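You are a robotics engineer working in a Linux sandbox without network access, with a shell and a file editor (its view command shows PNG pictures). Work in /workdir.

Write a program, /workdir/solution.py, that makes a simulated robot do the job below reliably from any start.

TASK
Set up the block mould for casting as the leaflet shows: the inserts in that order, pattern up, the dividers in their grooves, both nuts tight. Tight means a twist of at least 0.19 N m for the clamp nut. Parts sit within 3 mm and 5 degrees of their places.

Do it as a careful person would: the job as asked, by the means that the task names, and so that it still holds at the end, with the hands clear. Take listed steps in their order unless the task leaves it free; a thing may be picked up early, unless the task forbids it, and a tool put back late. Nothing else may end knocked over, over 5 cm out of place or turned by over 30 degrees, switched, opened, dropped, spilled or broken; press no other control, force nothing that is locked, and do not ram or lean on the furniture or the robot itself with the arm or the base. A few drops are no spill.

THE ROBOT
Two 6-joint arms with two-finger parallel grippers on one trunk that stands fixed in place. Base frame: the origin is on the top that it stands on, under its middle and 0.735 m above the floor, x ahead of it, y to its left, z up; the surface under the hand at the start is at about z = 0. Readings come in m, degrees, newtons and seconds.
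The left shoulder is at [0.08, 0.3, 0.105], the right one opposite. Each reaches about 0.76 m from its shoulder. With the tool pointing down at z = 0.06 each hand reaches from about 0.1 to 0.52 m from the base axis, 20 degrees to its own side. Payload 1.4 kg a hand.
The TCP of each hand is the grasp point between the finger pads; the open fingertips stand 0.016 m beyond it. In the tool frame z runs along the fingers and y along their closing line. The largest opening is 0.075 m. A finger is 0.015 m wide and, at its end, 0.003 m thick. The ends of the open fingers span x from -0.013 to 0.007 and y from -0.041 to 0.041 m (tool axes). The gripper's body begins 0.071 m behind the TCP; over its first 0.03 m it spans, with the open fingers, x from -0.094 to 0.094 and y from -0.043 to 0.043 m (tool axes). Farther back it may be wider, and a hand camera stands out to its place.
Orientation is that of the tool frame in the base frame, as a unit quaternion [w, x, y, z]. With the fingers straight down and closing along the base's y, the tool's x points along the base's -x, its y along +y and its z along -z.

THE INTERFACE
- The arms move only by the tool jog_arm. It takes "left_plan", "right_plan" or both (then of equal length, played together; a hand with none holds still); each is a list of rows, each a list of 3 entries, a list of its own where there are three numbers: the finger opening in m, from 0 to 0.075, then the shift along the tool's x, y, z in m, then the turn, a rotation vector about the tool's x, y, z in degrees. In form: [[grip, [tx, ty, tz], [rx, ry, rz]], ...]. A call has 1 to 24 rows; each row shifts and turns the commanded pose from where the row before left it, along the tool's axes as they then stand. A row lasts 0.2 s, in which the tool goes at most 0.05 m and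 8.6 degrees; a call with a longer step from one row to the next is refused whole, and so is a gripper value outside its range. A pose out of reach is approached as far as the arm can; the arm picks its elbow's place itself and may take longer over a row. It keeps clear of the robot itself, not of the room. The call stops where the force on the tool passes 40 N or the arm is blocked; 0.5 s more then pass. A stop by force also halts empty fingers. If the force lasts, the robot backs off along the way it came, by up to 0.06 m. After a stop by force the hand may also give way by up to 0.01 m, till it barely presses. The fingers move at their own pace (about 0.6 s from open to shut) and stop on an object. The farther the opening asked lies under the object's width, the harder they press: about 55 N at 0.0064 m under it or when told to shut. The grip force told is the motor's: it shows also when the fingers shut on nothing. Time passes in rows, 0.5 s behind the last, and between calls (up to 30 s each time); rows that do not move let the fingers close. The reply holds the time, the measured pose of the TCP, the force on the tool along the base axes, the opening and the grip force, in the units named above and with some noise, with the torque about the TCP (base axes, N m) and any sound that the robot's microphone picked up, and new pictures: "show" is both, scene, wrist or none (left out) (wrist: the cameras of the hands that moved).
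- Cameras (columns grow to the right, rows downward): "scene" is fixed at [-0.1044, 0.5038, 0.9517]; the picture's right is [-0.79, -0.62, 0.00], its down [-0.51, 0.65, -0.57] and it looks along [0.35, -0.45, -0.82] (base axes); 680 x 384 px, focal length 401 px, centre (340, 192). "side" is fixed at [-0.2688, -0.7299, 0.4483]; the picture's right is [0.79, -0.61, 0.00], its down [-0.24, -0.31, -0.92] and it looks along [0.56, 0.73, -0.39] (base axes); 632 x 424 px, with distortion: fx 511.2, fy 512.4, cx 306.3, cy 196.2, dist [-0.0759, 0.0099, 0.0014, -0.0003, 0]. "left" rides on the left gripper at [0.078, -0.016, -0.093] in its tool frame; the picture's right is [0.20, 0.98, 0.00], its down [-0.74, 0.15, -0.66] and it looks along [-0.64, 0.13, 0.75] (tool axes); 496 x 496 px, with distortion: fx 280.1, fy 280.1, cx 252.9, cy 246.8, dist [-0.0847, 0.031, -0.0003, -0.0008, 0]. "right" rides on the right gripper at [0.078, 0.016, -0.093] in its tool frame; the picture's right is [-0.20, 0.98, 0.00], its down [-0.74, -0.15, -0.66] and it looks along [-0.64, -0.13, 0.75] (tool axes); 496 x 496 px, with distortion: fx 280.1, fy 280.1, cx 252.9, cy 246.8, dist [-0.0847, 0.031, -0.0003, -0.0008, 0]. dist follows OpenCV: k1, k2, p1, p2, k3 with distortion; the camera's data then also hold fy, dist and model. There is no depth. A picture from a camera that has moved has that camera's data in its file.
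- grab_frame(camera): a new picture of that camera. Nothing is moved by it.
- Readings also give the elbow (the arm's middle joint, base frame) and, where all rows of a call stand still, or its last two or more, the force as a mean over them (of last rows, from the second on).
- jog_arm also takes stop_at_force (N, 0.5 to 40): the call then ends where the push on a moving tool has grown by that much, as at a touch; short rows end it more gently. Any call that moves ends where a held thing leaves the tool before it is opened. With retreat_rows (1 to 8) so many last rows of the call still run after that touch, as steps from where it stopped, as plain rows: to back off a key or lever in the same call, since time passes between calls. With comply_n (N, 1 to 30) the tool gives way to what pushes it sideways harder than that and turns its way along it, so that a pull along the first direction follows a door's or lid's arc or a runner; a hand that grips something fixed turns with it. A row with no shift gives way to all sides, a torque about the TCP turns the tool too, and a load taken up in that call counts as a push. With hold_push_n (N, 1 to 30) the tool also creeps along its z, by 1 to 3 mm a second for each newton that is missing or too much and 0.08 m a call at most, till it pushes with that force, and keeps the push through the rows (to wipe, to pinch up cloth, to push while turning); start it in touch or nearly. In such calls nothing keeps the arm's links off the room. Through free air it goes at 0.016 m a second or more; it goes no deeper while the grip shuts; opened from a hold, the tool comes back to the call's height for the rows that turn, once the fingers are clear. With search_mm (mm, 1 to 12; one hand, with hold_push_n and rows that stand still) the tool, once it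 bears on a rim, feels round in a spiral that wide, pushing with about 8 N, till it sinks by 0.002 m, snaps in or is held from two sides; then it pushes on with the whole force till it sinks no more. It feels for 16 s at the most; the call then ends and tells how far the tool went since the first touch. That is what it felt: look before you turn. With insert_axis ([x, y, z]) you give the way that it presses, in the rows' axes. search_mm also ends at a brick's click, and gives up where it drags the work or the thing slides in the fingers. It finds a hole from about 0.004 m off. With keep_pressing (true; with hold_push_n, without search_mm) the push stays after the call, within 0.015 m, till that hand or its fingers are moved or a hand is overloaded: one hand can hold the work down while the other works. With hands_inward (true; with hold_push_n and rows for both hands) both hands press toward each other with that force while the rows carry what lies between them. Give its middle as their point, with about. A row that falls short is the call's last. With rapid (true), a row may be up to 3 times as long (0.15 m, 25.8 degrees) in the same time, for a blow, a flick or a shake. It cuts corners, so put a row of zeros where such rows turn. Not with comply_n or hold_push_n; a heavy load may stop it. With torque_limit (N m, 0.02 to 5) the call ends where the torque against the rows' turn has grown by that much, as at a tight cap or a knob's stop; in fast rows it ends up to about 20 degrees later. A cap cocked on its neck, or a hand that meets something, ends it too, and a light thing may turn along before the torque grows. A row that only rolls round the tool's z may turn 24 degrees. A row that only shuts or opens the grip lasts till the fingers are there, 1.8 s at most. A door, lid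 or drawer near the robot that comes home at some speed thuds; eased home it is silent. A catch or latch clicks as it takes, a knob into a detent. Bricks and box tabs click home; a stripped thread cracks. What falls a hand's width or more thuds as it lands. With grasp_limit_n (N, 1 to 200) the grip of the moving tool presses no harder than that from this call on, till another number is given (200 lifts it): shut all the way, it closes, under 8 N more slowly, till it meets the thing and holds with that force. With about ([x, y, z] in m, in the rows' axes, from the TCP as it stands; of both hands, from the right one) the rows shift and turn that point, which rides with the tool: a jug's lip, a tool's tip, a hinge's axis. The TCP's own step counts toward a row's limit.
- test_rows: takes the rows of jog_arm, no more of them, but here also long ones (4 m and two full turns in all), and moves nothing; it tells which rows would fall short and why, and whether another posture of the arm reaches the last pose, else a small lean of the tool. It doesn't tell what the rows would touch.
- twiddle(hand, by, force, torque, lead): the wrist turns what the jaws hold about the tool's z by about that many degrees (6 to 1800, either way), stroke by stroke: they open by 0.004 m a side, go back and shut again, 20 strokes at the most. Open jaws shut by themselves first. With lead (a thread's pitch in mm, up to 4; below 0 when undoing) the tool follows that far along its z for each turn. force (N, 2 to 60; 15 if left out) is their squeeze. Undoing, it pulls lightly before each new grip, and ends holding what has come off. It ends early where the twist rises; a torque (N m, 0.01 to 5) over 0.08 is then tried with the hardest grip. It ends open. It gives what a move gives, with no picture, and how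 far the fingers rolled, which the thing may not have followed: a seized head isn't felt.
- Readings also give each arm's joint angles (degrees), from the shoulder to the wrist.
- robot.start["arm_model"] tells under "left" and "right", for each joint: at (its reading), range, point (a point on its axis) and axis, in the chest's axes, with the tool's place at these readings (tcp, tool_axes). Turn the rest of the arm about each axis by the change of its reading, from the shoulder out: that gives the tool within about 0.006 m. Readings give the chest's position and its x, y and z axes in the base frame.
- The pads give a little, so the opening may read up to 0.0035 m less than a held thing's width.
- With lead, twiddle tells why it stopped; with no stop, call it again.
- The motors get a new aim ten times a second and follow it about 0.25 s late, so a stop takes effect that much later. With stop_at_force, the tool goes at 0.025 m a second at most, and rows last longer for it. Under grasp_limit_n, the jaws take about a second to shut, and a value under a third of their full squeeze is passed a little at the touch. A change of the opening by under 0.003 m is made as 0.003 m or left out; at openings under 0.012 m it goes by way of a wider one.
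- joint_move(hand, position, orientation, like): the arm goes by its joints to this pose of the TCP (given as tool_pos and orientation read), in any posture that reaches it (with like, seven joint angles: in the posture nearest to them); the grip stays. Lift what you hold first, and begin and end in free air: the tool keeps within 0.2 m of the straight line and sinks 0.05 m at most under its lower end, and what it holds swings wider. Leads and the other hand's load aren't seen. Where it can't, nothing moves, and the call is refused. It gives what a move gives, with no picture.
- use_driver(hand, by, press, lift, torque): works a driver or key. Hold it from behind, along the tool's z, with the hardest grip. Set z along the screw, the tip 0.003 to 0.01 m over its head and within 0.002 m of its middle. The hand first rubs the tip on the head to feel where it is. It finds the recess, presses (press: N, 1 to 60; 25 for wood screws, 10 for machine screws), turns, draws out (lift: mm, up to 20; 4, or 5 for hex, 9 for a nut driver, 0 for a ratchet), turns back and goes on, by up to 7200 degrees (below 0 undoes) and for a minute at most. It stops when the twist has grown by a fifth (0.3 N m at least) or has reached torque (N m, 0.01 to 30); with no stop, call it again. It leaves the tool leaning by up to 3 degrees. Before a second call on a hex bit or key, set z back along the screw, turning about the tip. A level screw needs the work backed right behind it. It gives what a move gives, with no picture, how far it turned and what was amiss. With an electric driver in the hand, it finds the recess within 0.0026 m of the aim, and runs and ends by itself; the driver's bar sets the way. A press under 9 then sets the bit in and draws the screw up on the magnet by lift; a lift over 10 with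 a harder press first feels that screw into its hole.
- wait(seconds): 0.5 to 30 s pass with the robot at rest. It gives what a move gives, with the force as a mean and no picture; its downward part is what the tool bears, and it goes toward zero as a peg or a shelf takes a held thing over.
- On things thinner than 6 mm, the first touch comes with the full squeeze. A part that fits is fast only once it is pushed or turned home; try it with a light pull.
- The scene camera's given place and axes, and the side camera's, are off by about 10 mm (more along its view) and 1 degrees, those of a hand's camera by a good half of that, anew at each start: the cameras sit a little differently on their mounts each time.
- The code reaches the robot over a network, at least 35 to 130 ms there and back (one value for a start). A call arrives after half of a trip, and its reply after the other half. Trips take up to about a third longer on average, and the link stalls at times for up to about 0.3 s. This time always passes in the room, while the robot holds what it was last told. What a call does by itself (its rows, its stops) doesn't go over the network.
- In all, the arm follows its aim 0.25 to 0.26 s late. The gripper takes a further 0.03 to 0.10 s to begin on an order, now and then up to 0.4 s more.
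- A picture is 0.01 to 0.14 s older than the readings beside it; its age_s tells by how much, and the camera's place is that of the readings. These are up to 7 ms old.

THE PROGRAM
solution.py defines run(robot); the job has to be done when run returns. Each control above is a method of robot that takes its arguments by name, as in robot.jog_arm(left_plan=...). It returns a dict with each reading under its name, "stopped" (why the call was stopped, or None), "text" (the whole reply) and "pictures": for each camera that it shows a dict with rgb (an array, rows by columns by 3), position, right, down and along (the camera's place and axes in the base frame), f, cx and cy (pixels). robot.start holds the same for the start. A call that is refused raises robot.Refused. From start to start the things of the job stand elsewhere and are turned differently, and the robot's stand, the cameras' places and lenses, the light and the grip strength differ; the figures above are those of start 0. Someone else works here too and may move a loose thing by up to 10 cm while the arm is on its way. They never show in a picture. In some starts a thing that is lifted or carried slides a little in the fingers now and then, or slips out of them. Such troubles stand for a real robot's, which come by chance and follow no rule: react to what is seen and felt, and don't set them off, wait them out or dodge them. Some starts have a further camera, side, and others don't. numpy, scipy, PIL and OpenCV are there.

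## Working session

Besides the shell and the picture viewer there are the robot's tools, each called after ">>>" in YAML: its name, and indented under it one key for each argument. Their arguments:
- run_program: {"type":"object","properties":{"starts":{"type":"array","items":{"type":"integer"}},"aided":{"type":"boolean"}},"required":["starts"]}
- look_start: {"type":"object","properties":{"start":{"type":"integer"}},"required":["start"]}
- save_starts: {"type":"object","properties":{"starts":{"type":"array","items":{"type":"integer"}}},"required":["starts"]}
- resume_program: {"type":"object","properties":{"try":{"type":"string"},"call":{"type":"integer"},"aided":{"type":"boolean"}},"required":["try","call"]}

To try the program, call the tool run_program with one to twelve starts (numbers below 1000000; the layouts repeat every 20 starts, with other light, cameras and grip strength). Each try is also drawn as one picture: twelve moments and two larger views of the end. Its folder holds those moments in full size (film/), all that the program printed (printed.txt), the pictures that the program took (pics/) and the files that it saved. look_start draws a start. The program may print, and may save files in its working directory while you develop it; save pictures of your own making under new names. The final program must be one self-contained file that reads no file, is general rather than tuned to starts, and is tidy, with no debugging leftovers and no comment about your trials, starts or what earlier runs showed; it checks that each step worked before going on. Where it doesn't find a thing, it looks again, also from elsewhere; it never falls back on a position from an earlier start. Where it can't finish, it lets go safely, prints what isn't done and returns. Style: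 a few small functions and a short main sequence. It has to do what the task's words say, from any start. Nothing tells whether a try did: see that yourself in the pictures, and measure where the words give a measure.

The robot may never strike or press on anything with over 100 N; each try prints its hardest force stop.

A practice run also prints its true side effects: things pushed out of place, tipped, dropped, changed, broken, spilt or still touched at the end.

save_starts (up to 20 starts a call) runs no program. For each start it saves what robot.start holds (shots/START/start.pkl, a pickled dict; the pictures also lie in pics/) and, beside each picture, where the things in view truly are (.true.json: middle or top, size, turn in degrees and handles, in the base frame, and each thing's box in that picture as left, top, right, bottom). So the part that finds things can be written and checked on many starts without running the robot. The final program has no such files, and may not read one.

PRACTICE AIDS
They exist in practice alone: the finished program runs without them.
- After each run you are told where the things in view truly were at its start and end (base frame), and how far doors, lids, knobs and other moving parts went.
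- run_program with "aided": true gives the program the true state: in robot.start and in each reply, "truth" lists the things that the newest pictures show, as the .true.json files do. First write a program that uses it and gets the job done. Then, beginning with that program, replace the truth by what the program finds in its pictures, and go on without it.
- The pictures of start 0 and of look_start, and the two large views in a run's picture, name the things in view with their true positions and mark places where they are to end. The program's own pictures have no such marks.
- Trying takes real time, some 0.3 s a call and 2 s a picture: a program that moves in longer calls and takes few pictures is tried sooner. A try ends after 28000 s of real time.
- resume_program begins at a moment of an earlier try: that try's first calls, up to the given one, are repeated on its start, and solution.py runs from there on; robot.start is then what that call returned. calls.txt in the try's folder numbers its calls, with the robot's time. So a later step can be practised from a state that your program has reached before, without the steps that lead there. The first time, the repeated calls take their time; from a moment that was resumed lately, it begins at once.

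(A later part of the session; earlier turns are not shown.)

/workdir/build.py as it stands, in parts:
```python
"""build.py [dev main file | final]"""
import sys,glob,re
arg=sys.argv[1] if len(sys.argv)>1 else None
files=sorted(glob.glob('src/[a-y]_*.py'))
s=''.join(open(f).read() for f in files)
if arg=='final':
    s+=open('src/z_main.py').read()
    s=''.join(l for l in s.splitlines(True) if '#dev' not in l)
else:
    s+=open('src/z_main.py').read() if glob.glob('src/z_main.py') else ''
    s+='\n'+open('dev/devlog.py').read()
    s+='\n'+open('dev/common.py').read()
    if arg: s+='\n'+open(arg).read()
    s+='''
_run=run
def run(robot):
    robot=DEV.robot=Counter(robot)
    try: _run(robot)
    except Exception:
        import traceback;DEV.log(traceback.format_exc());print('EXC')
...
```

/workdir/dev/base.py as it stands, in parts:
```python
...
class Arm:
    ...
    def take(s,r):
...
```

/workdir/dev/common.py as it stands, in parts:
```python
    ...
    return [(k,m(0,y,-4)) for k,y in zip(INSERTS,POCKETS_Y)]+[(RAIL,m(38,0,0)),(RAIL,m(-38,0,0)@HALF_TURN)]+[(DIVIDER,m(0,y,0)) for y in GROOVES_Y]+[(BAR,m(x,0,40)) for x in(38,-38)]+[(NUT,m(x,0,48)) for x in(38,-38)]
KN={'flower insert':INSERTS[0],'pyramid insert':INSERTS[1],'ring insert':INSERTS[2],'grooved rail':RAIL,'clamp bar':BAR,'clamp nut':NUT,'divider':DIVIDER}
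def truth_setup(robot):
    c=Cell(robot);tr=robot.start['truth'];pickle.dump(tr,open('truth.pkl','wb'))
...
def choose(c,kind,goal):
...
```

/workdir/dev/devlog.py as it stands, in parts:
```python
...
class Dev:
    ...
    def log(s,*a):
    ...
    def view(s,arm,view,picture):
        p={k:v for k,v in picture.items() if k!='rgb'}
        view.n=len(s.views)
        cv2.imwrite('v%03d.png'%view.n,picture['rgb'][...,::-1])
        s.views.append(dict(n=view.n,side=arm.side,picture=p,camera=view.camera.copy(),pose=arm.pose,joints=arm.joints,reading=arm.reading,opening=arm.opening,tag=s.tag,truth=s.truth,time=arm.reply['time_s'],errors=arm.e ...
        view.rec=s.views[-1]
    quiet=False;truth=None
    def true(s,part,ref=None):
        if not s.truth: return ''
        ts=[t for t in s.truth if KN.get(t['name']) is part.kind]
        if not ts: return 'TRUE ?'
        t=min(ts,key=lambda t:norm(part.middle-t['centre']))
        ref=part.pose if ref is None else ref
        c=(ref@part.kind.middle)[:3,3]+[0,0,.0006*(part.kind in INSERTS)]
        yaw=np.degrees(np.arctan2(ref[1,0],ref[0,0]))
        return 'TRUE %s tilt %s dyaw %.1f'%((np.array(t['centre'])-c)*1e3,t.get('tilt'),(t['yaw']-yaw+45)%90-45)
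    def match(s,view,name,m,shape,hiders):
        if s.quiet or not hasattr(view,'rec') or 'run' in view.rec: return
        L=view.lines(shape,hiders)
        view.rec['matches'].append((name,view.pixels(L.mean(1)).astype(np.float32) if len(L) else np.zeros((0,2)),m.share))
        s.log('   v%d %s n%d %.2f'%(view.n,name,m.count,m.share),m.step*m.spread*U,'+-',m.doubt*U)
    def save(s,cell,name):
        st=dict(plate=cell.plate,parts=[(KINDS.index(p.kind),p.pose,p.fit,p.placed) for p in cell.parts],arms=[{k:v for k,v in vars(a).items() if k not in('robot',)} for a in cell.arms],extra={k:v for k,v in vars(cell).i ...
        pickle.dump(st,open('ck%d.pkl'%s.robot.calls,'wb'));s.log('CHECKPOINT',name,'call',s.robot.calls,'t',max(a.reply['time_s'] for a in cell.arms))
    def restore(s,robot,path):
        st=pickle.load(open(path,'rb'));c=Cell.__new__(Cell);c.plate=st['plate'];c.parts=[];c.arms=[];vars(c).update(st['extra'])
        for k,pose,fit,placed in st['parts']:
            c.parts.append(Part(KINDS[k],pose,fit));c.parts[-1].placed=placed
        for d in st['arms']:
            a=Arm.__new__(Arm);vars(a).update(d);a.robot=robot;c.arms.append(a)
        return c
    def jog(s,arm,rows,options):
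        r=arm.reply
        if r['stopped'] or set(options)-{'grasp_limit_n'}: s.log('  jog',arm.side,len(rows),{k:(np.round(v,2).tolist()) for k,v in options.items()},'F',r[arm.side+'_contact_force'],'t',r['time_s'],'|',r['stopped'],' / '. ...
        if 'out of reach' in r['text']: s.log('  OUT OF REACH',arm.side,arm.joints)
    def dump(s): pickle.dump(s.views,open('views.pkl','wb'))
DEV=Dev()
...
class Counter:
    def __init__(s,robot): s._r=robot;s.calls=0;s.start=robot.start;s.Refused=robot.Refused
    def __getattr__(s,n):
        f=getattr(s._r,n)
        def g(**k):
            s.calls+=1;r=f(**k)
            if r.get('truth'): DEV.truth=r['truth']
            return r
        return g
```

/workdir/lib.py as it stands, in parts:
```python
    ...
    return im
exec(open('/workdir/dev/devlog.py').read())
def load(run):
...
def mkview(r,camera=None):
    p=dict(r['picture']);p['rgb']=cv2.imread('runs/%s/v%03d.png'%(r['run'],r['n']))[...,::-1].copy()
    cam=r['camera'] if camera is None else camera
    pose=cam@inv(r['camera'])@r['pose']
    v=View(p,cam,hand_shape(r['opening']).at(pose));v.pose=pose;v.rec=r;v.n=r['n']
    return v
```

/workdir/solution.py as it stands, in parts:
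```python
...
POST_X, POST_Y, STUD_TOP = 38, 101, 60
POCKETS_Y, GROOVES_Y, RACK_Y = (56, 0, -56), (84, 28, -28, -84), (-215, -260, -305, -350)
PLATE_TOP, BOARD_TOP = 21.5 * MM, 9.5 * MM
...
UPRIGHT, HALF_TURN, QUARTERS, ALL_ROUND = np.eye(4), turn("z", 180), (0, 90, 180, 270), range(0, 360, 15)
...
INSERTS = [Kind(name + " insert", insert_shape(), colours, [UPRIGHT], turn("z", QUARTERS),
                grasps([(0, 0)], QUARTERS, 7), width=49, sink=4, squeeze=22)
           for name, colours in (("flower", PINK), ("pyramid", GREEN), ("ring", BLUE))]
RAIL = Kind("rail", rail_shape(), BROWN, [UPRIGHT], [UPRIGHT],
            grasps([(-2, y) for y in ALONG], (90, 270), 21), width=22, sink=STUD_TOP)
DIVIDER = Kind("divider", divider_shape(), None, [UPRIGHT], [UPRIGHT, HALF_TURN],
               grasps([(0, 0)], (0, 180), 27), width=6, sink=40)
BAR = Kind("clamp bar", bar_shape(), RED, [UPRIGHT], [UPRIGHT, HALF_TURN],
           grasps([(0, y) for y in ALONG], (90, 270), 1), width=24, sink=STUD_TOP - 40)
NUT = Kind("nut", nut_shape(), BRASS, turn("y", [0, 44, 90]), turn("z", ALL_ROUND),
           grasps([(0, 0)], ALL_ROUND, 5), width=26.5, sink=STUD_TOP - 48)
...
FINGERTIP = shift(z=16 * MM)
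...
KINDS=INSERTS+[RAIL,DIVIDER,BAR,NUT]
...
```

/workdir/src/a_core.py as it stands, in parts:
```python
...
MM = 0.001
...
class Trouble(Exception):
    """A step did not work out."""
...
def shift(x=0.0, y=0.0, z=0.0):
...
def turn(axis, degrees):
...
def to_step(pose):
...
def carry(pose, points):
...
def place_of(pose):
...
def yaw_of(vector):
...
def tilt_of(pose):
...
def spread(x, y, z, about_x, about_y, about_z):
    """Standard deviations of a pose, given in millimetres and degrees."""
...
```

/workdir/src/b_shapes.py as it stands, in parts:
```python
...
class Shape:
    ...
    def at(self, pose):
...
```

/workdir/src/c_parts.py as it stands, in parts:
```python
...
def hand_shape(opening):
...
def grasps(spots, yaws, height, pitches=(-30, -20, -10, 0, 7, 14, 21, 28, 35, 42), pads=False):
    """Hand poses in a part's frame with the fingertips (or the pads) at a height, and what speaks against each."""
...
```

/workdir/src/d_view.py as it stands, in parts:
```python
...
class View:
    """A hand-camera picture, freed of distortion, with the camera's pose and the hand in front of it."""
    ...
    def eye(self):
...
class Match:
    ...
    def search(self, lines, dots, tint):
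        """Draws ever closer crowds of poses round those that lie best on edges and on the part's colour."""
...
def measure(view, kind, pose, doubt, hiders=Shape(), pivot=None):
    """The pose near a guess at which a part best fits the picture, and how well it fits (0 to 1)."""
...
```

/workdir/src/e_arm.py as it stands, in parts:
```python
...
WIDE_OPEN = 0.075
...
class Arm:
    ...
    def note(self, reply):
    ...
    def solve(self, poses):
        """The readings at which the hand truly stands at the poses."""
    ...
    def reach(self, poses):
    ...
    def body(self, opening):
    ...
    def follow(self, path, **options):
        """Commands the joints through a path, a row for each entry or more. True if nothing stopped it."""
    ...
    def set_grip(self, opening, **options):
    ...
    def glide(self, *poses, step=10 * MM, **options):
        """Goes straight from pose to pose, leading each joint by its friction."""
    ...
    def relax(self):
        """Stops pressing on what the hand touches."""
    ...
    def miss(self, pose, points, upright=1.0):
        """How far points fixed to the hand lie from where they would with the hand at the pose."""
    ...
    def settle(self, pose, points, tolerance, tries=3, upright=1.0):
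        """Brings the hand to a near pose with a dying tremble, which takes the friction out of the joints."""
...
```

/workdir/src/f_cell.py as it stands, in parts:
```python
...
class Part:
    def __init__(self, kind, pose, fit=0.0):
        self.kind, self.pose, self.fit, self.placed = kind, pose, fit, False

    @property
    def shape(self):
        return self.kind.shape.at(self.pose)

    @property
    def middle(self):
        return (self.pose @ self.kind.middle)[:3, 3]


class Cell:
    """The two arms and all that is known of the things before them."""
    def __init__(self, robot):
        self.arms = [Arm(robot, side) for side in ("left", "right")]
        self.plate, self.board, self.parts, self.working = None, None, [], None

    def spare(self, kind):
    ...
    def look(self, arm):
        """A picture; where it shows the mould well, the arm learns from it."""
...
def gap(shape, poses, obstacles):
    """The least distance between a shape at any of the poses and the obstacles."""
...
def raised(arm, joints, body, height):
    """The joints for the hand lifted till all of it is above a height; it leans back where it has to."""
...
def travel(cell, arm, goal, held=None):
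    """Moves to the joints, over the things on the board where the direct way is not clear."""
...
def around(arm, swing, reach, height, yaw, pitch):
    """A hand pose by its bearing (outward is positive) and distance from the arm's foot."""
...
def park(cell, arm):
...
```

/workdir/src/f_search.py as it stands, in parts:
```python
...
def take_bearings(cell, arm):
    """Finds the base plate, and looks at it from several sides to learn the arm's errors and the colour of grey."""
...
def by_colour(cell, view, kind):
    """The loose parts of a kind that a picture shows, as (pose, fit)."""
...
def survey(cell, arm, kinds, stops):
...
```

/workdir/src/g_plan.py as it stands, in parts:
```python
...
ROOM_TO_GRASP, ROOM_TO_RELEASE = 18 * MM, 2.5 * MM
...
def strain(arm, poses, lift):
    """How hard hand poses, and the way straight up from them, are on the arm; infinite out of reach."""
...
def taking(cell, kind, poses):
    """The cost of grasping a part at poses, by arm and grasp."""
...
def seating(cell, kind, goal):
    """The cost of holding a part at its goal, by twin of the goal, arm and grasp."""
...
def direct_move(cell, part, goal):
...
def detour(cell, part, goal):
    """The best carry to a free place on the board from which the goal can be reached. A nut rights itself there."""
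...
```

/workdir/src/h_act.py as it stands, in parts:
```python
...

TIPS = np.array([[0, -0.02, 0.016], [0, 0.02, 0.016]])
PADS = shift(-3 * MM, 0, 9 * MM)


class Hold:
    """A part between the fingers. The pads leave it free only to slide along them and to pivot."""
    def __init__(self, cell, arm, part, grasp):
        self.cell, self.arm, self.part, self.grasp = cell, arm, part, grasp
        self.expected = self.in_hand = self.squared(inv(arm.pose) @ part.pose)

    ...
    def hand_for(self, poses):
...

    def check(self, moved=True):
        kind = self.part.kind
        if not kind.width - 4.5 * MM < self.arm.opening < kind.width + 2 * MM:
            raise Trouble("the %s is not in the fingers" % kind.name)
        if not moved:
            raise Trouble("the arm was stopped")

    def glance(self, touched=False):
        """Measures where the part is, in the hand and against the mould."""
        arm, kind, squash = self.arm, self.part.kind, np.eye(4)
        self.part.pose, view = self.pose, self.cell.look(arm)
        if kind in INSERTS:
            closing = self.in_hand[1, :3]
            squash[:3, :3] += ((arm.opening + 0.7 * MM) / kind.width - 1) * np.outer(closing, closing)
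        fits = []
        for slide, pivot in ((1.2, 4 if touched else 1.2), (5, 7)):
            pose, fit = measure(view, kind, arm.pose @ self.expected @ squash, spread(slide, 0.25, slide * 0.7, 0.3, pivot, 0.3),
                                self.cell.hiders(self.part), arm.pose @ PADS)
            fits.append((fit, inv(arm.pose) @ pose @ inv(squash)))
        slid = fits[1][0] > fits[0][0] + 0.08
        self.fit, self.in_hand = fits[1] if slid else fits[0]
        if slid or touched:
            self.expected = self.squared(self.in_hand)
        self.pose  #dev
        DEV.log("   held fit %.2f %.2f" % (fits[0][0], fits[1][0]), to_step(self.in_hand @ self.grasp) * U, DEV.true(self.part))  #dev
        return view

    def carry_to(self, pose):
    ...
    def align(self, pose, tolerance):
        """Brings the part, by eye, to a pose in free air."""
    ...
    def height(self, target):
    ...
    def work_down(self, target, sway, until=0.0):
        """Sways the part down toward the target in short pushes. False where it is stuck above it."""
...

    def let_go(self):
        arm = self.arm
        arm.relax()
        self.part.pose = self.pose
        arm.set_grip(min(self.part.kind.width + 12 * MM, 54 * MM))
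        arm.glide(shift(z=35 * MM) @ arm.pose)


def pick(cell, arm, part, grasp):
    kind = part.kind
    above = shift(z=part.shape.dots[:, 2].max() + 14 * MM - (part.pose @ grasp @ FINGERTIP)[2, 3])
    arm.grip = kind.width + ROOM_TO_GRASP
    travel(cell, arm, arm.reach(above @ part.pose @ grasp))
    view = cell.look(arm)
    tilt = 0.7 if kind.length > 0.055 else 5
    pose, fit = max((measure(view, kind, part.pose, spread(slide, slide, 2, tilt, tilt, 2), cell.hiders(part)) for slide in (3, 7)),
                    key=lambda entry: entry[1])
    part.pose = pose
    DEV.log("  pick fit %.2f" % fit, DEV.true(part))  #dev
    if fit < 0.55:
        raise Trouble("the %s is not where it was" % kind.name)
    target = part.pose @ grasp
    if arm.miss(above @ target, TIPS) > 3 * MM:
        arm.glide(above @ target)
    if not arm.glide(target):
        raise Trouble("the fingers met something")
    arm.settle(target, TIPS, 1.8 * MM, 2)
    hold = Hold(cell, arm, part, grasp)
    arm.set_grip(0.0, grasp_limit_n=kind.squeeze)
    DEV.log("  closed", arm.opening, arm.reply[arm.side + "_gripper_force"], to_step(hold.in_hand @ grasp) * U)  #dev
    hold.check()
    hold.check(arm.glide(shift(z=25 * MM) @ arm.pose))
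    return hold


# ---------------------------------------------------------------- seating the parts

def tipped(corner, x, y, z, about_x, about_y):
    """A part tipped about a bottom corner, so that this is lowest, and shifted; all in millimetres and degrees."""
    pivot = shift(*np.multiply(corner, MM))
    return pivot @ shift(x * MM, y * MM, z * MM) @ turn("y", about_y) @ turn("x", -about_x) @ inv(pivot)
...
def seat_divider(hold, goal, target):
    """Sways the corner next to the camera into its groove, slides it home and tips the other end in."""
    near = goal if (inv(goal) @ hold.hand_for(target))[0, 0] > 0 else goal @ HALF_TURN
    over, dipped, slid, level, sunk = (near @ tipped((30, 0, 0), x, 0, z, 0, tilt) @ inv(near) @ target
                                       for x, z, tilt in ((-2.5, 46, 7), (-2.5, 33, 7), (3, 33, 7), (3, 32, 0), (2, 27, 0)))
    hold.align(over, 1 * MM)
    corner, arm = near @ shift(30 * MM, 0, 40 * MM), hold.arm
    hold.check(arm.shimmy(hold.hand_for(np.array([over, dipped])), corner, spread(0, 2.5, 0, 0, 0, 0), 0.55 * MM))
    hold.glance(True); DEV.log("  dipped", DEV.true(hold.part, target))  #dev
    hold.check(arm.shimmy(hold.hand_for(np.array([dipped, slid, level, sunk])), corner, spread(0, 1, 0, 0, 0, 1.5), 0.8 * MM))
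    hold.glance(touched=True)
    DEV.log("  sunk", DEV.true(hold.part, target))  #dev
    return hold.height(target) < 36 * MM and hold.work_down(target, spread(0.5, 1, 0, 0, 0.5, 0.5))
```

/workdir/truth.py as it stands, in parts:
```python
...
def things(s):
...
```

View /workdir/v/a.png

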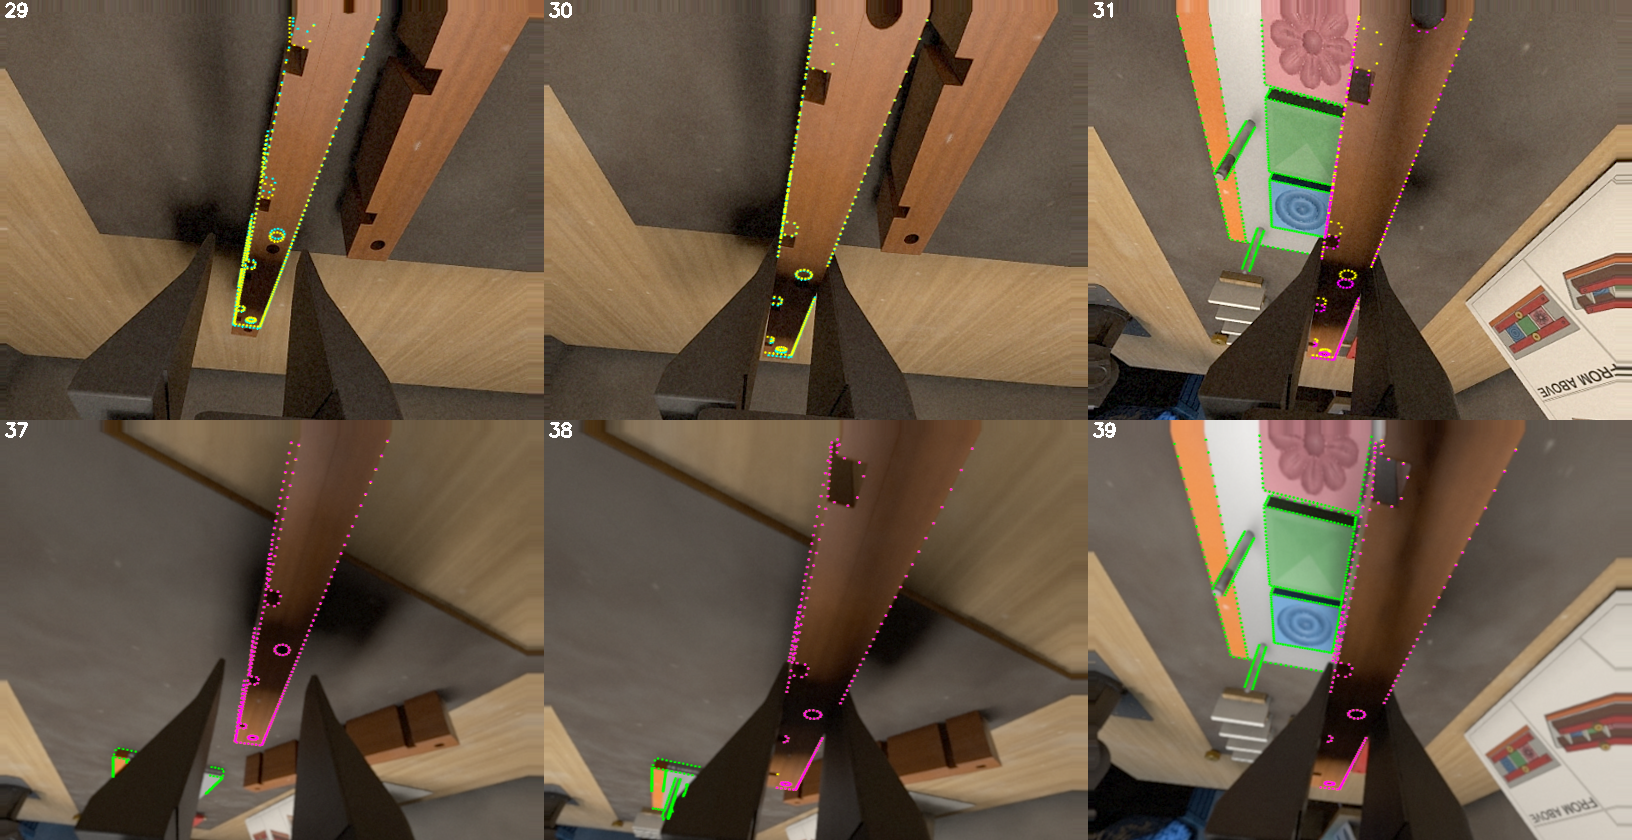

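```bash
cd /workdir && python3 - <<'EOF'
P='src/h_act.py'
s=open(P).read()
s=s.replace("PADS = shift(-3 * MM, 0, 9 * MM)\n","")
s=s.replace('''        self.cell, self.arm, self.part, self.grasp = cell, arm, part, grasp
''','''        self.cell, self.arm, self.part, self.grasp, self.origin = cell, arm, part, grasp, part.pose
''')
s=s.replace('''    def check(self, moved=True):
        kind = self.part.kind
        if not kind.width - 4.5 * MM < self.arm.opening < kind.width + 2 * MM:
            raise Trouble("the %s is not in the fingers" % kind.name)
''','''    @property
    def firm(self):
        return self.arm.grip == 0 and -4.5 * MM < self.arm.opening - self.part.kind.width < 2 * MM

    def check(self, moved=True):
        if not self.firm:
            raise Trouble("the %s is not in the fingers" % self.part.kind.name)
''')
s=s.replace('''DEV.log("   held fit %.2f %.2f" % (fits[0][0], fits[1][0]),''','''DEV.log("   held fit %.2f %.2f" % (fits[0][0], fits[1][0]), "v%d" % view.n, int(view.located),''')
a=s.index('    def let_go(self):');b=s.index('# ---------------------------------------------------------------- seating')
s=s[:a]+'''    def let_go(self):
        arm = self.arm
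        arm.relax()
        self.part.pose = self.pose
        arm.set_grip(min(self.part.kind.width + 12 * MM, 54 * MM))
        arm.glide(shift(z=35 * MM) @ arm.pose)

    def set_down(self, target):
        self.carry_to(shift(z=25 * MM) @ target)
        self.work_down(target, spread(0, 1 if self.part.kind is DIVIDER else 0, 0, 0, 0, 0), until=-2 * MM)
        self.let_go()


def inspect(cell, arm, part):
    """Measures a part from above. False if it lies quite otherwise than was thought."""
    kind, view, hiders = part.kind, cell.look(arm), cell.hiders(part)
    tilt = 0.7 if kind.length > 0.055 else 5
    pose, fit = max((measure(view, kind, part.pose, spread(slide, slide, 2.5, tilt, tilt, 2.5), hiders) for slide in (3, 8)),
                    key=lambda entry: entry[1])
    rivals = [entry for entry in (by_colour(cell, view, kind) if kind.colours else ())
              if norm((entry[0] @ kind.middle)[:3, 3] - part.middle) < 25 * MM]
    if kind is RAIL:
        rivals.append(measure(view, kind, pose @ kind.middle @ HALF_TURN @ inv(kind.middle), spread(1, 3, 1, 1, 1, 1), hiders))
    rival, rival_fit = max(rivals, key=lambda entry: entry[1], default=(None, 0))
    DEV.log("  inspect v%d fit %.2f" % (view.n, fit), np.array([entry[1] for entry in rivals]), to_step(inv(part.pose) @ pose) * U)  #dev
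    if max(fit, rival_fit) < 0.5:
        raise Trouble("the %s is not where it was" % kind.name)
    same = fit > rival_fit - 0.06
    part.pose = pose if same else rival
    return same


def pick(cell, arm, part, grasp):
    """Takes a part and lifts it. None if a close look calls for another grasp."""
    kind = part.kind

    def above(clearance):
        hand = part.pose @ grasp
        return shift(z=part.shape.dots[:, 2].max() + clearance - (hand @ FINGERTIP)[2, 3]) @ hand

    arm.grip, arm.fix = kind.width + ROOM_TO_GRASP, np.eye(4)
    travel(cell, arm, arm.reach(above(26 * MM)))
    if not inspect(cell, arm, part):
        return None
    arm.glide(above(8 * MM))
    view = cell.look(arm)
    tilt = 0.5 if kind.length > 0.055 else 2
    part.pose, fit = measure(view, kind, part.pose, spread(2, 2, 1.5, tilt, tilt, 1), cell.hiders(part))
    DEV.log("  pick v%d fit %.2f" % (view.n, fit), "tilt %.0f" % tilt_of(part.pose), DEV.true(part))  #dev
    if fit < 0.5:
        raise Trouble("the %s is not where it was" % kind.name)
    target = part.pose @ grasp
    if arm.miss(above(8 * MM), TIPS, 0) > 3 * MM:
        arm.glide(above(8 * MM))
    if arm.glide(target):
        arm.settle(target, TIPS, 1.8 * MM, 2)
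    if arm.miss(target, TIPS) > 5 * MM:
        raise Trouble("the fingers met something")
    hold = cell.hold = Hold(cell, arm, part, grasp)
    arm.set_grip(0.0, grasp_limit_n=kind.squeeze)
    DEV.log("  closed %.1f" % (arm.opening * 1e3), arm.reply[arm.side + "_gripper_force"], to_step(hold.in_hand @ grasp) * U)  #dev
    hold.check()
    hold.check(arm.glide(shift(z=25 * MM) @ arm.pose))
    hold.glance()
    return hold


'''+s[b:]
s=s.replace('''    hold.glance(True); DEV.log("  dipped", DEV.true(hold.part, target))  #dev
''','')
s+='''

def seat_nut(hold, goal, target):
    """Slips the nut over the end of its stud, as far as the thread begins."""
    hold.align(shift(z=NUT.sink + 4 * MM) @ target, 0.8 * MM)
    hold.work_down(target, spread(0.8, 0.8, 0, 0, 0, 0), until=THREAD_BEGINS)
    hold.glance(touched=True)
    return hold.height(target) < THREAD_BEGINS + 3 * MM


def seat(hold, goal, target):
    kind = hold.part.kind
    method = {RAIL: seat_on_posts, BAR: seat_on_posts, DIVIDER: seat_divider, NUT: seat_nut}.get(kind, seat_insert)
    over = shift(z=kind.sink + 13 * MM) @ target
    hold.carry_to(over)
    for _ in range(6):
        if method(hold, goal, target):
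            return hold.let_go()
        DEV.log("RETRY", kind.name, DEV.true(hold.part, target))  #dev
        hold.check(hold.arm.glide(hold.hand_for(over), step=5 * MM))
        hold.glance(touched=True)
    raise Trouble("the %s does not go in" % kind.name)


def confirm(cell, arm, part, target):
    """Looks whether a part that was let go sits in its place."""
    kind, view, hiders = part.kind, cell.look(arm), cell.hiders(part)
    target = shift(z=THREAD_BEGINS) @ target if kind is NUT else target
    level, level_fit = measure(view, kind, target, spread(0.6, 0.6, 0.3, 0.05, 0.05, 0.4), hiders)
    part.pose, fit = measure(view, kind, target, spread(1, 1, 2 + kind.sink / MM / 8, 2, 2, 1), hiders)
    proud = carry(inv(target) @ part.pose, kind.shape.dots)[:, 2] - kind.shape.dots[:, 2]
    DEV.log("RESULT", kind.name, "v%d %.2f %.2f proud %.1f" % (view.n, level_fit, fit, proud.max() * 1e3), to_step(inv(target) @ part.pose) * U, DEV.true(part, target))  #dev
    if max(fit, level_fit) < 0.35:
        raise Trouble("the %s is not in its place" % kind.name)
    part.placed = proud.max() < (1.6 if kind in INSERTS else 7) * MM or level_fit > fit - 0.02
    if part.placed:
        part.pose = level if kind in (RAIL, BAR) else target
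'''
s=s.replace('''TIPS = np.array''','''THREAD_BEGINS = 6.5 * MM
TIPS = np.array''')
open(P,'w').write(s)
s=open('src/f_cell.py').read()
s=s.replace('self.plate, self.board, self.parts, self.working = None, None, [], None','self.plate, self.board, self.parts, self.working, self.hold = None, None, [], None, None')
open('src/f_cell.py','w').write(s)
EOF
cat > src/i_nut.py <<'EOF'


# ---------------------------------------------------------------- tightening a nut

TIGHT = 0.45  # N m as read: the 0.19 that is asked for, the friction of the joints and a margin
NUT_OPENING = 38 * MM


def best_sweep(cell, nut, goal):
    """The arm and the longest row of hand poses, clockwise about the stud, that it reaches with room to spare."""
    sweeps, obstacles = [], cell.obstacles(nut)
    for arm, pitch in itertools.product(cell.arms, (0, 7, 14, 21, 28, 35)):
        yaws = yaw_of(goal[:2, 3] - arm.stand) + np.arange(88, -89, -8)
        hands = place_of(goal) @ grasps([(0, 0)], yaws, 11.5, [pitch], pads=True)[0]
        good = (strain(arm, hands, 25 * MM) < 1) & [gap(arm.body(NUT_OPENING), hand, obstacles) > MM for hand in hands]
        runs, count = ndimage.label(good)
        sweeps += [((runs == run).sum() - pitch / 5, arm, hands[runs == run]) for run in range(1, count + 1)]
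    if not sweeps:
        raise Trouble("the nut is out of reach")
    return max(sweeps, key=lambda sweep: sweep[0])[1:]


def grip_nut(cell, arm, nut, goal, hand, squeeze):
    """Shuts the fingers on a nut on its stud; returns how high the nut stands above its seat."""
    nut.pose, _ = measure(cell.look(arm), NUT, nut.pose, spread(0.3, 0.3, 0.5, 0.1, 0.1, 0.1), cell.hiders(nut))
    lift = shift(z=np.clip((inv(goal) @ nut.pose)[2, 3], 0, THREAD_BEGINS))
    nut.pose = lift @ goal
    if arm.miss(lift @ hand, TIPS) > 4 * MM:
        arm.glide(lift @ hand)
    arm.settle(lift @ hand, TIPS, 2.2 * MM, 2)
    arm.set_grip(0.0, grasp_limit_n=squeeze)
    if abs(arm.opening - NUT.width) > 4.5 * MM:
        raise Trouble("the nut is not in the fingers")
    return lift


def wrench(arm, goal, sweep):
    """Turns the gripped nut degree by degree. True once the twist says that it is tight."""
    start = arm.pose
    for angle in range(1, min(40, 8 * len(sweep) - 8)):
        arm.follow([arm.reach(goal @ turn("z", -angle) @ inv(goal) @ start) + arm.lag] * 2)
        DEV.log("   wrench", angle, arm.reply[arm.side + "_moment"])  #dev
        if arm.reply[arm.side + "_moment"][2] > TIGHT:
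            return True
    return False


def tighten(cell, nut, goal):
    """Runs a nut down its thread stroke by stroke, and pulls it tight."""
    arm, sweep = best_sweep(cell, nut, goal)
    DEV.log("SWEEP", arm.side, len(sweep), "pitch %.0f" % (180 - tilt_of(sweep[0])))  #dev
    arm.grip, nut.placed, snug, tight = NUT_OPENING, False, False, False
    travel(cell, arm, arm.reach(shift(z=25 * MM) @ sweep[0]))
    for _ in range(12 + 500 // len(sweep)):
        hands = grip_nut(cell, arm, nut, goal, sweep[0], 200 if snug else 25) @ sweep
        if snug:
            snug, tight = False, wrench(arm, goal, sweep)
        else:
            snug = not arm.glide(*hands[1:], step=20 * MM, torque_limit=0.2)
        DEV.log("  stroke h %.1f" % ((inv(goal) @ nut.pose)[2, 3] * 1e3), snug, tight, "%.1f" % (arm.opening * 1e3), arm.reply["time_s"], DEV.true(nut))  #dev
        arm.relax()
        arm.set_grip(NUT_OPENING)
        if tight:
            break
        reached = norm(to_step(inv(arm.pose) @ hands)[:, 3:], axis=1).argmin()
        arm.glide(*hands[reached::-1], step=20 * MM)
    arm.glide(shift(z=30 * MM) @ arm.pose)
    nut.placed = True
    if not tight or (inv(goal) @ nut.pose)[2, 3] > 3.5 * MM:
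        raise Trouble("the nut did not come tight on the bar")
EOF
cat > src/z_main.py <<'EOF'


# ---------------------------------------------------------------- the job

STEPS = ([(kind, shift(0, y * MM, -4 * MM)) for kind, y in zip(INSERTS, POCKETS_Y)]
         + [(RAIL, turn("z", side) @ shift(POST_X * MM)) for side in (0, 180)]
         + [(DIVIDER, shift(0, y * MM)) for y in GROOVES_Y]
         + [(kind, shift(x * MM, 0, z * MM)) for kind, z in ((BAR, 40), (NUT, 48)) for x in (POST_X, -POST_X)])


def get_ready(cell):
    for arm in cell.arms:
        park(cell, arm)
    for arm in cell.arms:
        take_bearings(cell, arm)
        survey(cell, arm, KINDS, [arm.solve(around(arm, *stop)) for stop in SURVEY[::-1]])
    for kind in KINDS:
        search(cell, kind)


def free_hand(cell):
    """After trouble: puts back what is still held, opens the fingers and lifts the hand."""
    arm, hold, cell.hold = cell.working, cell.hold, None
    try:
        if hold and hold.firm:
            hold.set_down(hold.origin)
    except Trouble:
        DEV.log("TROUBLE in putting back")  #dev
        pass
    if arm:
        arm.set_grip(min(arm.opening + 10 * MM, WIDE_OPEN))
        arm.follow([raised(arm, arm.joints, arm.body(arm.grip), 0.11) + arm.lag])


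def install(cell, kind, places):
    """Brings a part of a kind to the first of the places, and returns it."""
    for _ in range(10):
        goals = cell.plate @ np.array(places)
        part = choose(cell, kind, goals)
        _, arm, grasp, target = direct_move(cell, part, goals[0])
        direct = arm is not None
        if not direct:
            _, arm, grasp, target = detour(cell, part, goals[0])
        DEV.log("PLAN", kind.name, direct, arm and arm.side, arm and to_step(grasp) * U, arm and to_step(target) * U)  #dev
        try:
            if arm is None:
                raise Trouble("the %s cannot be reached" % kind.name)
            hold = pick(cell, arm, part, grasp)
            if hold and direct:
                seat(hold, goals[0], target)
                confirm(cell, arm, part, target)
            elif hold:
                hold.set_down(target)
                part.pose = place_of(part.pose) @ inv(place_of(target)) @ target
        except Trouble as trouble:
            DEV.log("TROUBLE", trouble, DEV.true(part))  #dev
            free_hand(cell)
            cell.parts.remove(part)
            search(cell, kind, arm, part.middle)
        if part.placed:
            return part
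    raise Trouble("the %s could not be placed" % kind.name)


def work(cell, steps):
    """Does the steps, and strikes each from the list when it is done."""
    while steps:
        kind, place = steps[0]
        part = install(cell, kind, [place for other, place in steps if other is kind])
        if kind is NUT:
            tighten(cell, part, cell.plate @ place)
        steps.pop(0)
        DEV.save(cell, "%d %s" % (len(STEPS) - len(steps), kind.name))  #dev


def run(robot):
    cell, steps = Cell(robot), list(STEPS)
    try:
        get_ready(cell)
        DEV.ready(cell)  #dev
        work(cell, steps)
        print("The mould is set up.")
    except (Trouble, robot.Refused) as trouble:
        print("Stopped: %s. Not done: %s." % (trouble, ", ".join(kind.name for kind, _ in steps)))
        free_hand(cell)
    if cell.working:
        park(cell, cell.working)
EOF
python3 - <<'EOF'
s=open('/workdir/dev/devlog.py').read()
a=s.index('    def true(s');b=s.index('    def match(')
s=s[:a]+'''    frame=np.eye(4);cell=None;base=None
    def true(s,part,ref=None):
        if not s.truth or s.cell is None or s.cell.plate is None: return ''
        ts=[t for t in s.truth if KN.get(t['name']) is part.kind]
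        if not ts: return 'TRUE ?'
        F=s.cell.plate@inv(shift(*s.base['centre'][:2],PLATE_TOP)@turn('z',s.base['yaw']+90))
        cs=carry(F,np.array([t['centre'] for t in ts]));i=norm(cs-part.middle,axis=1).argmin();t=ts[i]
        ref=part.pose if ref is None else ref
        c=(ref@part.kind.middle)[:3,3]+[0,0,.0006*(part.kind in INSERTS)]
        yaw=yaw_of((inv(F)@ref)[:,0]);per={RAIL:360,BAR:180,DIVIDER:180}.get(part.kind,90)
        return 'TRUE %s tilt %s'%((s.cell.plate[:3,:3].T@(cs[i]-c)*1e3).round(1),t.get('tilt'))+('' if part.kind is NUT else ' dyaw %.1f'%((t['yaw']-90-yaw+per/2)%per-per/2))
    def ready(s,cell):
        s.log('PLATE',cell.plate[:3,3],yaw_of(cell.plate[:,0]),s.base and s.base['centre'])
        keep,s.truth=s.truth,s.robot.start.get('truth')
        for p in sorted(cell.parts,key=lambda p:p.kind.name): s.log('KNOWN',p.kind.name,'%.2f tilt %.0f'%(p.fit,tilt_of(p.pose)),s.true(p))
        s.truth=keep;s.save(cell,'0 ready')
'''+s[b:]
s=s.replace("if k not in('plate','parts','arms')})","if k not in('plate','parts','arms','hold','working')},working=cell.working and cell.arms.index(cell.working))")
s=s.replace("        return c\n","        c.hold=None;c.working=None if st['working'] is None else c.arms[st['working']];s.cell=c\n        for a in c.arms: a.note(robot.start)\n        return c\n")
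s=s.replace("            if r.get('truth'): DEV.truth=r['truth']\n","            if r.get('truth'): DEV.take(r['truth'])\n")
s=s.replace("    def dump(s)","    def take(s,truth):\n        s.truth=truth;s.base=next((t for t in truth if t['name']=='mould base'),s.base)\n    def dump(s)")
s=s.replace("tag=s.tag,","tag=s.tag,plate=s.cell and s.cell.plate,base=s.base,grey=arm.grey,parts=[(KINDS.index(p.kind),p.pose,p.placed) for p in (s.cell.parts if s.cell else [])],")
s=s.replace("s.Refused=robot.Refused\n","s.Refused=robot.Refused;robot.start.get('truth') and (DEV.take(robot.start['truth']),pickle.dump(robot.start['truth'],open('truth.pkl','wb')))\n")
s=s.replace("if r['stopped'] or set(options)-{'grasp_limit_n'}:","if r['stopped'] or set(options)-{'grasp_limit_n','torque_limit'}:")
s=s.replace("        if 'out of reach' in r['text']","        if 'sound' in r['text'] or 'heard' in r['text']: s.log('  SOUND',[l for l in r['text'].splitlines() if 'sound' in l or 'heard' in l])\n        if 'out of reach' in r['text']")
s+="KN={'flower insert':INSERTS[0],'pyramid insert':INSERTS[1],'ring insert':INSERTS[2],'grooved rail':RAIL,'clamp bar':BAR,'clamp nut':NUT,'divider':DIVIDER}\n"
open('/workdir/dev/devlog.py','w').write(s)
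s=open('/workdir/build.py').read().replace("    s+='\\n'+open('dev/common.py').read()\n","")
open('/workdir/build.py','w').write(s)
s=open('/workdir/src/f_cell.py').read()
s=s.replace("None, None, [], None, None\n","None, None, [], None, None\n        DEV.cell = self  #dev\n")
open('/workdir/src/f_cell.py','w').write(s)
s=open('/workdir/lib.py').read()
s=s.replace("v=View(p,cam,hand_shape(r['opening']).at(pose));","v=View(p,cam,hand_shape(r['opening']).at(pose),r.get('grey',0.));")
open('/workdir/lib.py','w').write(s)
EOF
cat > tplan.py <<'EOF'
from lib import *
exec(open('src/z_main.py').read())
from truth import things
DEV.log=lambda *a:None
def truth_cell(s,tr=None):
    class Rb: start=pickle.load(open('shots/%d/start.pkl'%s,'rb'))
    c=Cell(Rb);tr=tr or things(s)
    b=[t for t in tr if t['name']=='mould base'][0]['centre'];c.board=c.plate=shift(b[0],b[1],PLATE_TOP)
    for t in tr:
        if t['name'] in KN:
            k=KN[t['name']];c.parts.append(Part(k,shift(*t['centre'])@turn('z',t['yaw']+(-90 if k is RAIL else 90))@(turn('y',t['tilt']) if k is NUT else np.eye(4))@inv(k.middle)))
    return c
if __name__=='__main__':
  for s in map(int,sys.argv[1:]):
    c=truth_cell(s);o=[];steps=list(STEPS);t0=time.time()
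    while steps:
        k=steps[0][0];goals=c.plate@np.array([p for kk,p in steps if kk is k]);steps.pop(0)
        if not c.spare(k): o.append(k.name[:3]+':none');continue
        part=choose(c,k,goals);cost,arm,grasp,target=direct_move(c,part,goals[0]);w=''
        if arm is None:
            cost,arm,grasp,target=detour(c,part,goals[0])
            if arm is None: o.append(k.name[:3]+':FAIL');part.pose=goals[0];part.placed=True;continue
            w='%s%.0f>'%(arm.side[0],cost);part.pose=target if k is not NUT else shift(*target[:2,3],BOARD_TOP)
            cost,arm,grasp,target=direct_move(c,part,goals[0])
        o.append(k.name[:3]+':'+w+('%s%.0f'%(arm.side[0],cost) if arm else 'FAIL'));part.pose=goals[0];part.placed=True
        if k is NUT:
            part.placed=False;a,sw=best_sweep(c,part,goals[0]);part.placed=True;o[-1]+='(%s%d,%.0f)'%(a.side[0],len(sw)*8-8,180-tilt_of(sw[0]))
    print(s,' '.join(o),'%.0fs'%(time.time()-t0),flush=True)
EOF
(python3 tplan.py 0 1 2 3 4 5 6 7 8 9 > /tmp/a.txt 2>&1 &  python3 tplan.py 10 11 12 13 14 15 16 17 18 19 > /tmp/b.txt 2>&1; wait); cat /tmp/a.txt /tmp/b.txt
```

```text
0 flo:l2 pyr:l4 rin:l3 rai:l2 rai:l2 div:r2 div:r1 div:r1 div:r1 cla:r4 cla:r4 nut:r7(l144,21) nut:r4(l176,7) 3s
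1 flo:l2 pyr:l3 rin:l2 rai:l5 rai:l1 div:l1 div:l1 div:l1 div:l2 cla:l5 cla:r7 nut:l9(l176,7) nut:l5(l176,0) 3s
2 flo:l2 pyr:l3 rin:l3 rai:l8>l2 rai:l2 div:r3 div:r1 div:r1 div:r1 cla:r4 cla:r4 nut:r5(l128,21) nut:r4(l160,14) 5s
3 flo:l2 pyr:l3 rin:l3 rai:l2 rai:l2 div:r1 div:r1 div:r1 div:r1 cla:r4 cla:r3 nut:r4(r160,14) nut:r3(r176,0) 5s
4 flo:r3 pyr:l4 rin:r3 rai:l5 rai:l5 div:r1 div:r1 div:r1 div:r1 cla:r4 cla:r3 nut:r6(r144,14) nut:r3(r176,0) 4s
5 flo:l2 pyr:l4 rin:l3 rai:l2 rai:l1 div:l3 div:r2 div:r1 div:r1 cla:r4 cla:r4 nut:l5(l176,7) nut:r5(l176,0) 4s
6 flo:r2 pyr:r3 rin:l4 rai:l4 rai:FAIL div:r1 div:r1 div:r1 div:r1 cla:r4 cla:r3 nut:r4(r144,14) nut:r3(r176,0) 5s
7 flo:l2 pyr:l3 rin:l2 rai:l1 rai:l2 div:l1 div:l1 div:l2 div:r2 cla:l5 cla:r5 nut:l6(l176,0) nut:r5(l176,0) 2s
8 flo:l2 pyr:l3 rin:r2 rai:l2 rai:l1 div:l3 div:r2 div:r1 div:r1 cla:r4 cla:r4 nut:FAIL nut:r5(l176,0) 4s
9 flo:l2 pyr:l3 rin:l3 rai:l2 rai:l2 div:l3 div:r2 div:r1 div:r1 cla:r5 cla:r4 nut:r6(l144,21) nut:r5(l176,7) 3s
10 flo:l2 pyr:l3 rin:l2 rai:l1 rai:l1 div:l1 div:l2 div:r2 div:r1 cla:r5 cla:r4 nut:r6(l176,7) nut:r5(l176,0) 4s
11 flo:l3 pyr:l4 rin:r2 rai:l3>r2 rai:l2 div:r1 div:r1 div:r1 div:r1 cla:r4 cla:r3 nut:r4(r144,14) nut:r3(r176,0) 5s
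12 flo:l3 pyr:l5 rin:r4 rai:l3 rai:l2 div:r1 div:r1 div:r1 div:r1 cla:r4 cla:r4 nut:r4(r144,28) nut:r9>r3(r176,7) 9s
13 flo:l2 pyr:l3 rin:l2 rai:l2 rai:l5 div:l3 div:r2 div:r1 div:r1 cla:r5 cla:r4 nut:r6(l144,21) nut:r5(l176,7) 4s
14 flo:l2 pyr:l6 rin:r2 rai:l3 rai:l1 div:l3 div:r2 div:r1 div:r1 cla:r4 cla:r4 nut:r6(l176,7) nut:r4(l176,0) 3s
15 flo:l2 pyr:l3 rin:r2 rai:l3 rai:l2 div:r1 div:r1 div:r1 div:r1 cla:r4 cla:r4 nut:r7>r4(r144,28) nut:r4(r176,7) 7s
16 flo:l2 pyr:l3 rin:l3 rai:l5>l2 rai:l2 div:r3 div:r1 div:r1 div:r1 cla:r4 cla:r4 nut:r5(l128,21) nut:l4(l160,14) 5s
17 flo:l2 pyr:l3 rin:l2 rai:l2 rai:l2 div:l2 div:l3 div:r2 div:r1 cla:r6 cla:r4 nut:r7(l160,14) nut:r5(l176,0) 3s
18 flo:l2 pyr:l3 rin:r2 rai:l4 rai:l2 div:r1 div:r1 div:r1 div:r1 cla:r4 cla:r4 nut:r4(r144,28) nut:r3(r176,7) 4s
19 flo:l3 pyr:l4 rin:r2 rai:l4 rai:l2 div:r1 div:r1 div:r1 div:r1 cla:r4 cla:r3 nut:r4(r144,14) nut:r3(r176,0) 4s
```

```bash
cd /workdir && cat > t3.py <<'EOF'
from tplan import *
for s,k in((6,RAIL),(8,NUT),(2,RAIL),(16,RAIL)):
    c=truth_cell(s);print('--',s,c.plate[:3,3],[(p.kind.name[:3],p.middle[:2].round(3).tolist()) for p in c.parts if p.kind in INSERTS+[RAIL,NUT]])
    for p in c.parts:
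        if p.kind in INSERTS: p.pose=c.plate@STEPS[INSERTS.index(p.kind)][1];p.placed=True
    for p in c.spare(k):
        t=taking(c,k,p.pose);print(p.middle,yaw_of(p.pose[:,0]),tilt_of(p.pose),np.isfinite(t).sum(1))
        for a,A in enumerate(c.arms):
            g=np.where(np.isfinite(t[a]))[0];cr=np.array([gap(A.body(k.width+ROOM_TO_GRASP),shift(z=np.array([0,12,30])*MM)@p.pose@k.grasps[i],c.obstacles()) for i in g])
            print('  ',A.side,len(g),(cr>.0003).sum(),np.sort(cr)[::-1][:5]*1e3,[(to_step(k.grasps[i])[:3]*1e3).round().tolist()+[round(k.awkward[i],1)] for i in g[cr>.0003]][:5])
        for kk,pl in STEPS:
            if kk is k: print('   goal',np.isfinite(seating(c,k,c.plate@pl)).any(0).sum(1),(taking(c,k,p.pose)+seating(c,k,c.plate@pl)).min())
EOF
python3 t3.py
```

```text
-- 6 [ 0.38 -0.09  0.02] [('nut', [0.306, -0.257]), ('nut', [0.367, -0.339]), ('flo', [0.263, 0.05]), ('rai', [0.558, 0.231]), ('rai', [0.488, 0.155]), ('pyr', [0.127, 0.111]), ('rin', [0.217, 0.312])]
[0.56 0.23 0.03] 175.00000000000003 0.0 [0 0]
   left 0 0 [] []
   right 0 0 [] []
   goal [14 53] inf
   goal [26 58] inf
[0.49 0.15 0.03] -2.0 0.0 [70  1]
   left 70 68 [9. 9. 9. 9. 9.] [[-2.0, -53.0, 38.0, np.float64(4.7)], [-2.0, -55.0, 38.0, np.float64(3.3)], [-2.0, -58.0, 38.0, np.float64(2.4)], [-2.0, -55.0, 38.0, np.float64(2.3)], [-2.0, -54.0, 37.0, np.float64(2.8)]]
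   right 1 1 [9.] [[-2.0, -71.0, 36.0, np.float64(5.8)]]
   goal [14 53] 3.4659748748276225
   goal [26 58] inf
-- 8 [0.33 0.06 0.02] [('nut', [0.146, -0.357]), ('nut', [0.39, -0.4]), ('flo', [0.277, 0.255]), ('rai', [0.352, 0.355]), ('rai', [0.448, 0.345]), ('pyr', [0.197, 0.481]), ('rin', [0.207, 0.036])]
[ 0.15 -0.36  0.01] -9.0 90.0 [7 4]
   left 7 0 [-17.04 -25.98 -26.07 -28.   -29.09] []
   right 4 0 [  0.2   -3.3   -4.37 -16.88] []
   goal [240 168] inf
   goal [240 216] inf
[ 0.39 -0.4   0.01] 80.0 14.999999999999996 [  0 157]
   left 0 0 [] []
   right 157 8 [1.54 1.19 1.11 0.76 0.74] [[-5.0, 0.0, 20.0, np.float64(0.3)], [-6.0, 0.0, 19.0, np.float64(0.8)], [-3.0, -1.0, 20.0, np.float64(0.0)], [-6.0, -2.0, 18.0, np.float64(1.6)], [2.0, 1.0, 20.0, np.float64(0.0)]]
   goal [240 168] 1.1984801633859072
   goal [240 216] 0.8060166324849346
-- 2 [0.38 0.01 0.02] [('nut', [0.222, -0.371]), ('nut', [0.342, -0.4]), ('flo', [0.163, 0.191]), ('rai', [0.405, 0.275]), ('rai', [0.561, 0.309]), ('pyr', [0.227, 0.343]), ('rin', [0.216, 0.429])]
[0.41 0.28 0.03] 166.0 0.0 [124   1]
   left 124 119 [9. 9. 9. 9. 9.] [[-2.0, -53.0, 38.0, np.float64(4.7)], [-2.0, -55.0, 38.0, np.float64(3.3)], [-2.0, -58.0, 38.0, np.float64(2.4)], [-2.0, -61.0, 37.0, np.float64(2.0)], [-2.0, -63.0, 37.0, np.float64(2.0)]]
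   right 1 1 [3.64] [[-2.0, 71.0, 36.0, np.float64(5.8)]]
   goal [31 27] 1.9439178155540926
   goal [38 36] 1.3841907504238287
[0.56 0.31 0.03] 169.00000000000003 0.0 [2 0]
   left 2 2 [2.33 2.29] [[-2.0, -53.0, 38.0, np.float64(4.7)], [-2.0, -35.0, 38.0, np.float64(4.1)]]
   right 0 0 [] []
   goal [31 27] inf
   goal [38 36] inf
-- 16 [0.38 0.01 0.02] [('nut', [0.278, -0.074]), ('nut', [0.554, -0.342]), ('flo', [0.24, 0.248]), ('rai', [0.39, 0.283]), ('rai', [0.517, 0.396]), ('pyr', [0.231, 0.447]), ('rin', [0.326, 0.466])]
[0.39 0.28 0.03] -169.0 0.0 [116   0]
   left 116 114 [9. 9. 9. 9. 9.] [[-2.0, -53.0, 38.0, np.float64(4.7)], [-2.0, -55.0, 38.0, np.float64(3.3)], [-2.0, -58.0, 38.0, np.float64(2.4)], [-2.0, -61.0, 37.0, np.float64(2.0)], [-2.0, -63.0, 37.0, np.float64(2.0)]]
   right 0 0 [] []
   goal [31 27] 2.671206271495876
   goal [38 36] 1.2163781260703046
[0.52 0.4  0.03] -165.0 0.0 [3 0]
   left 3 3 [9.   2.33 2.29] [[-2.0, 35.0, 38.0, np.float64(4.1)], [-2.0, 53.0, 38.0, np.float64(4.7)], [-2.0, 55.0, 38.0, np.float64(3.3)]]
   right 0 0 [] []
   goal [31 27] inf
   goal [38 36] inf
```

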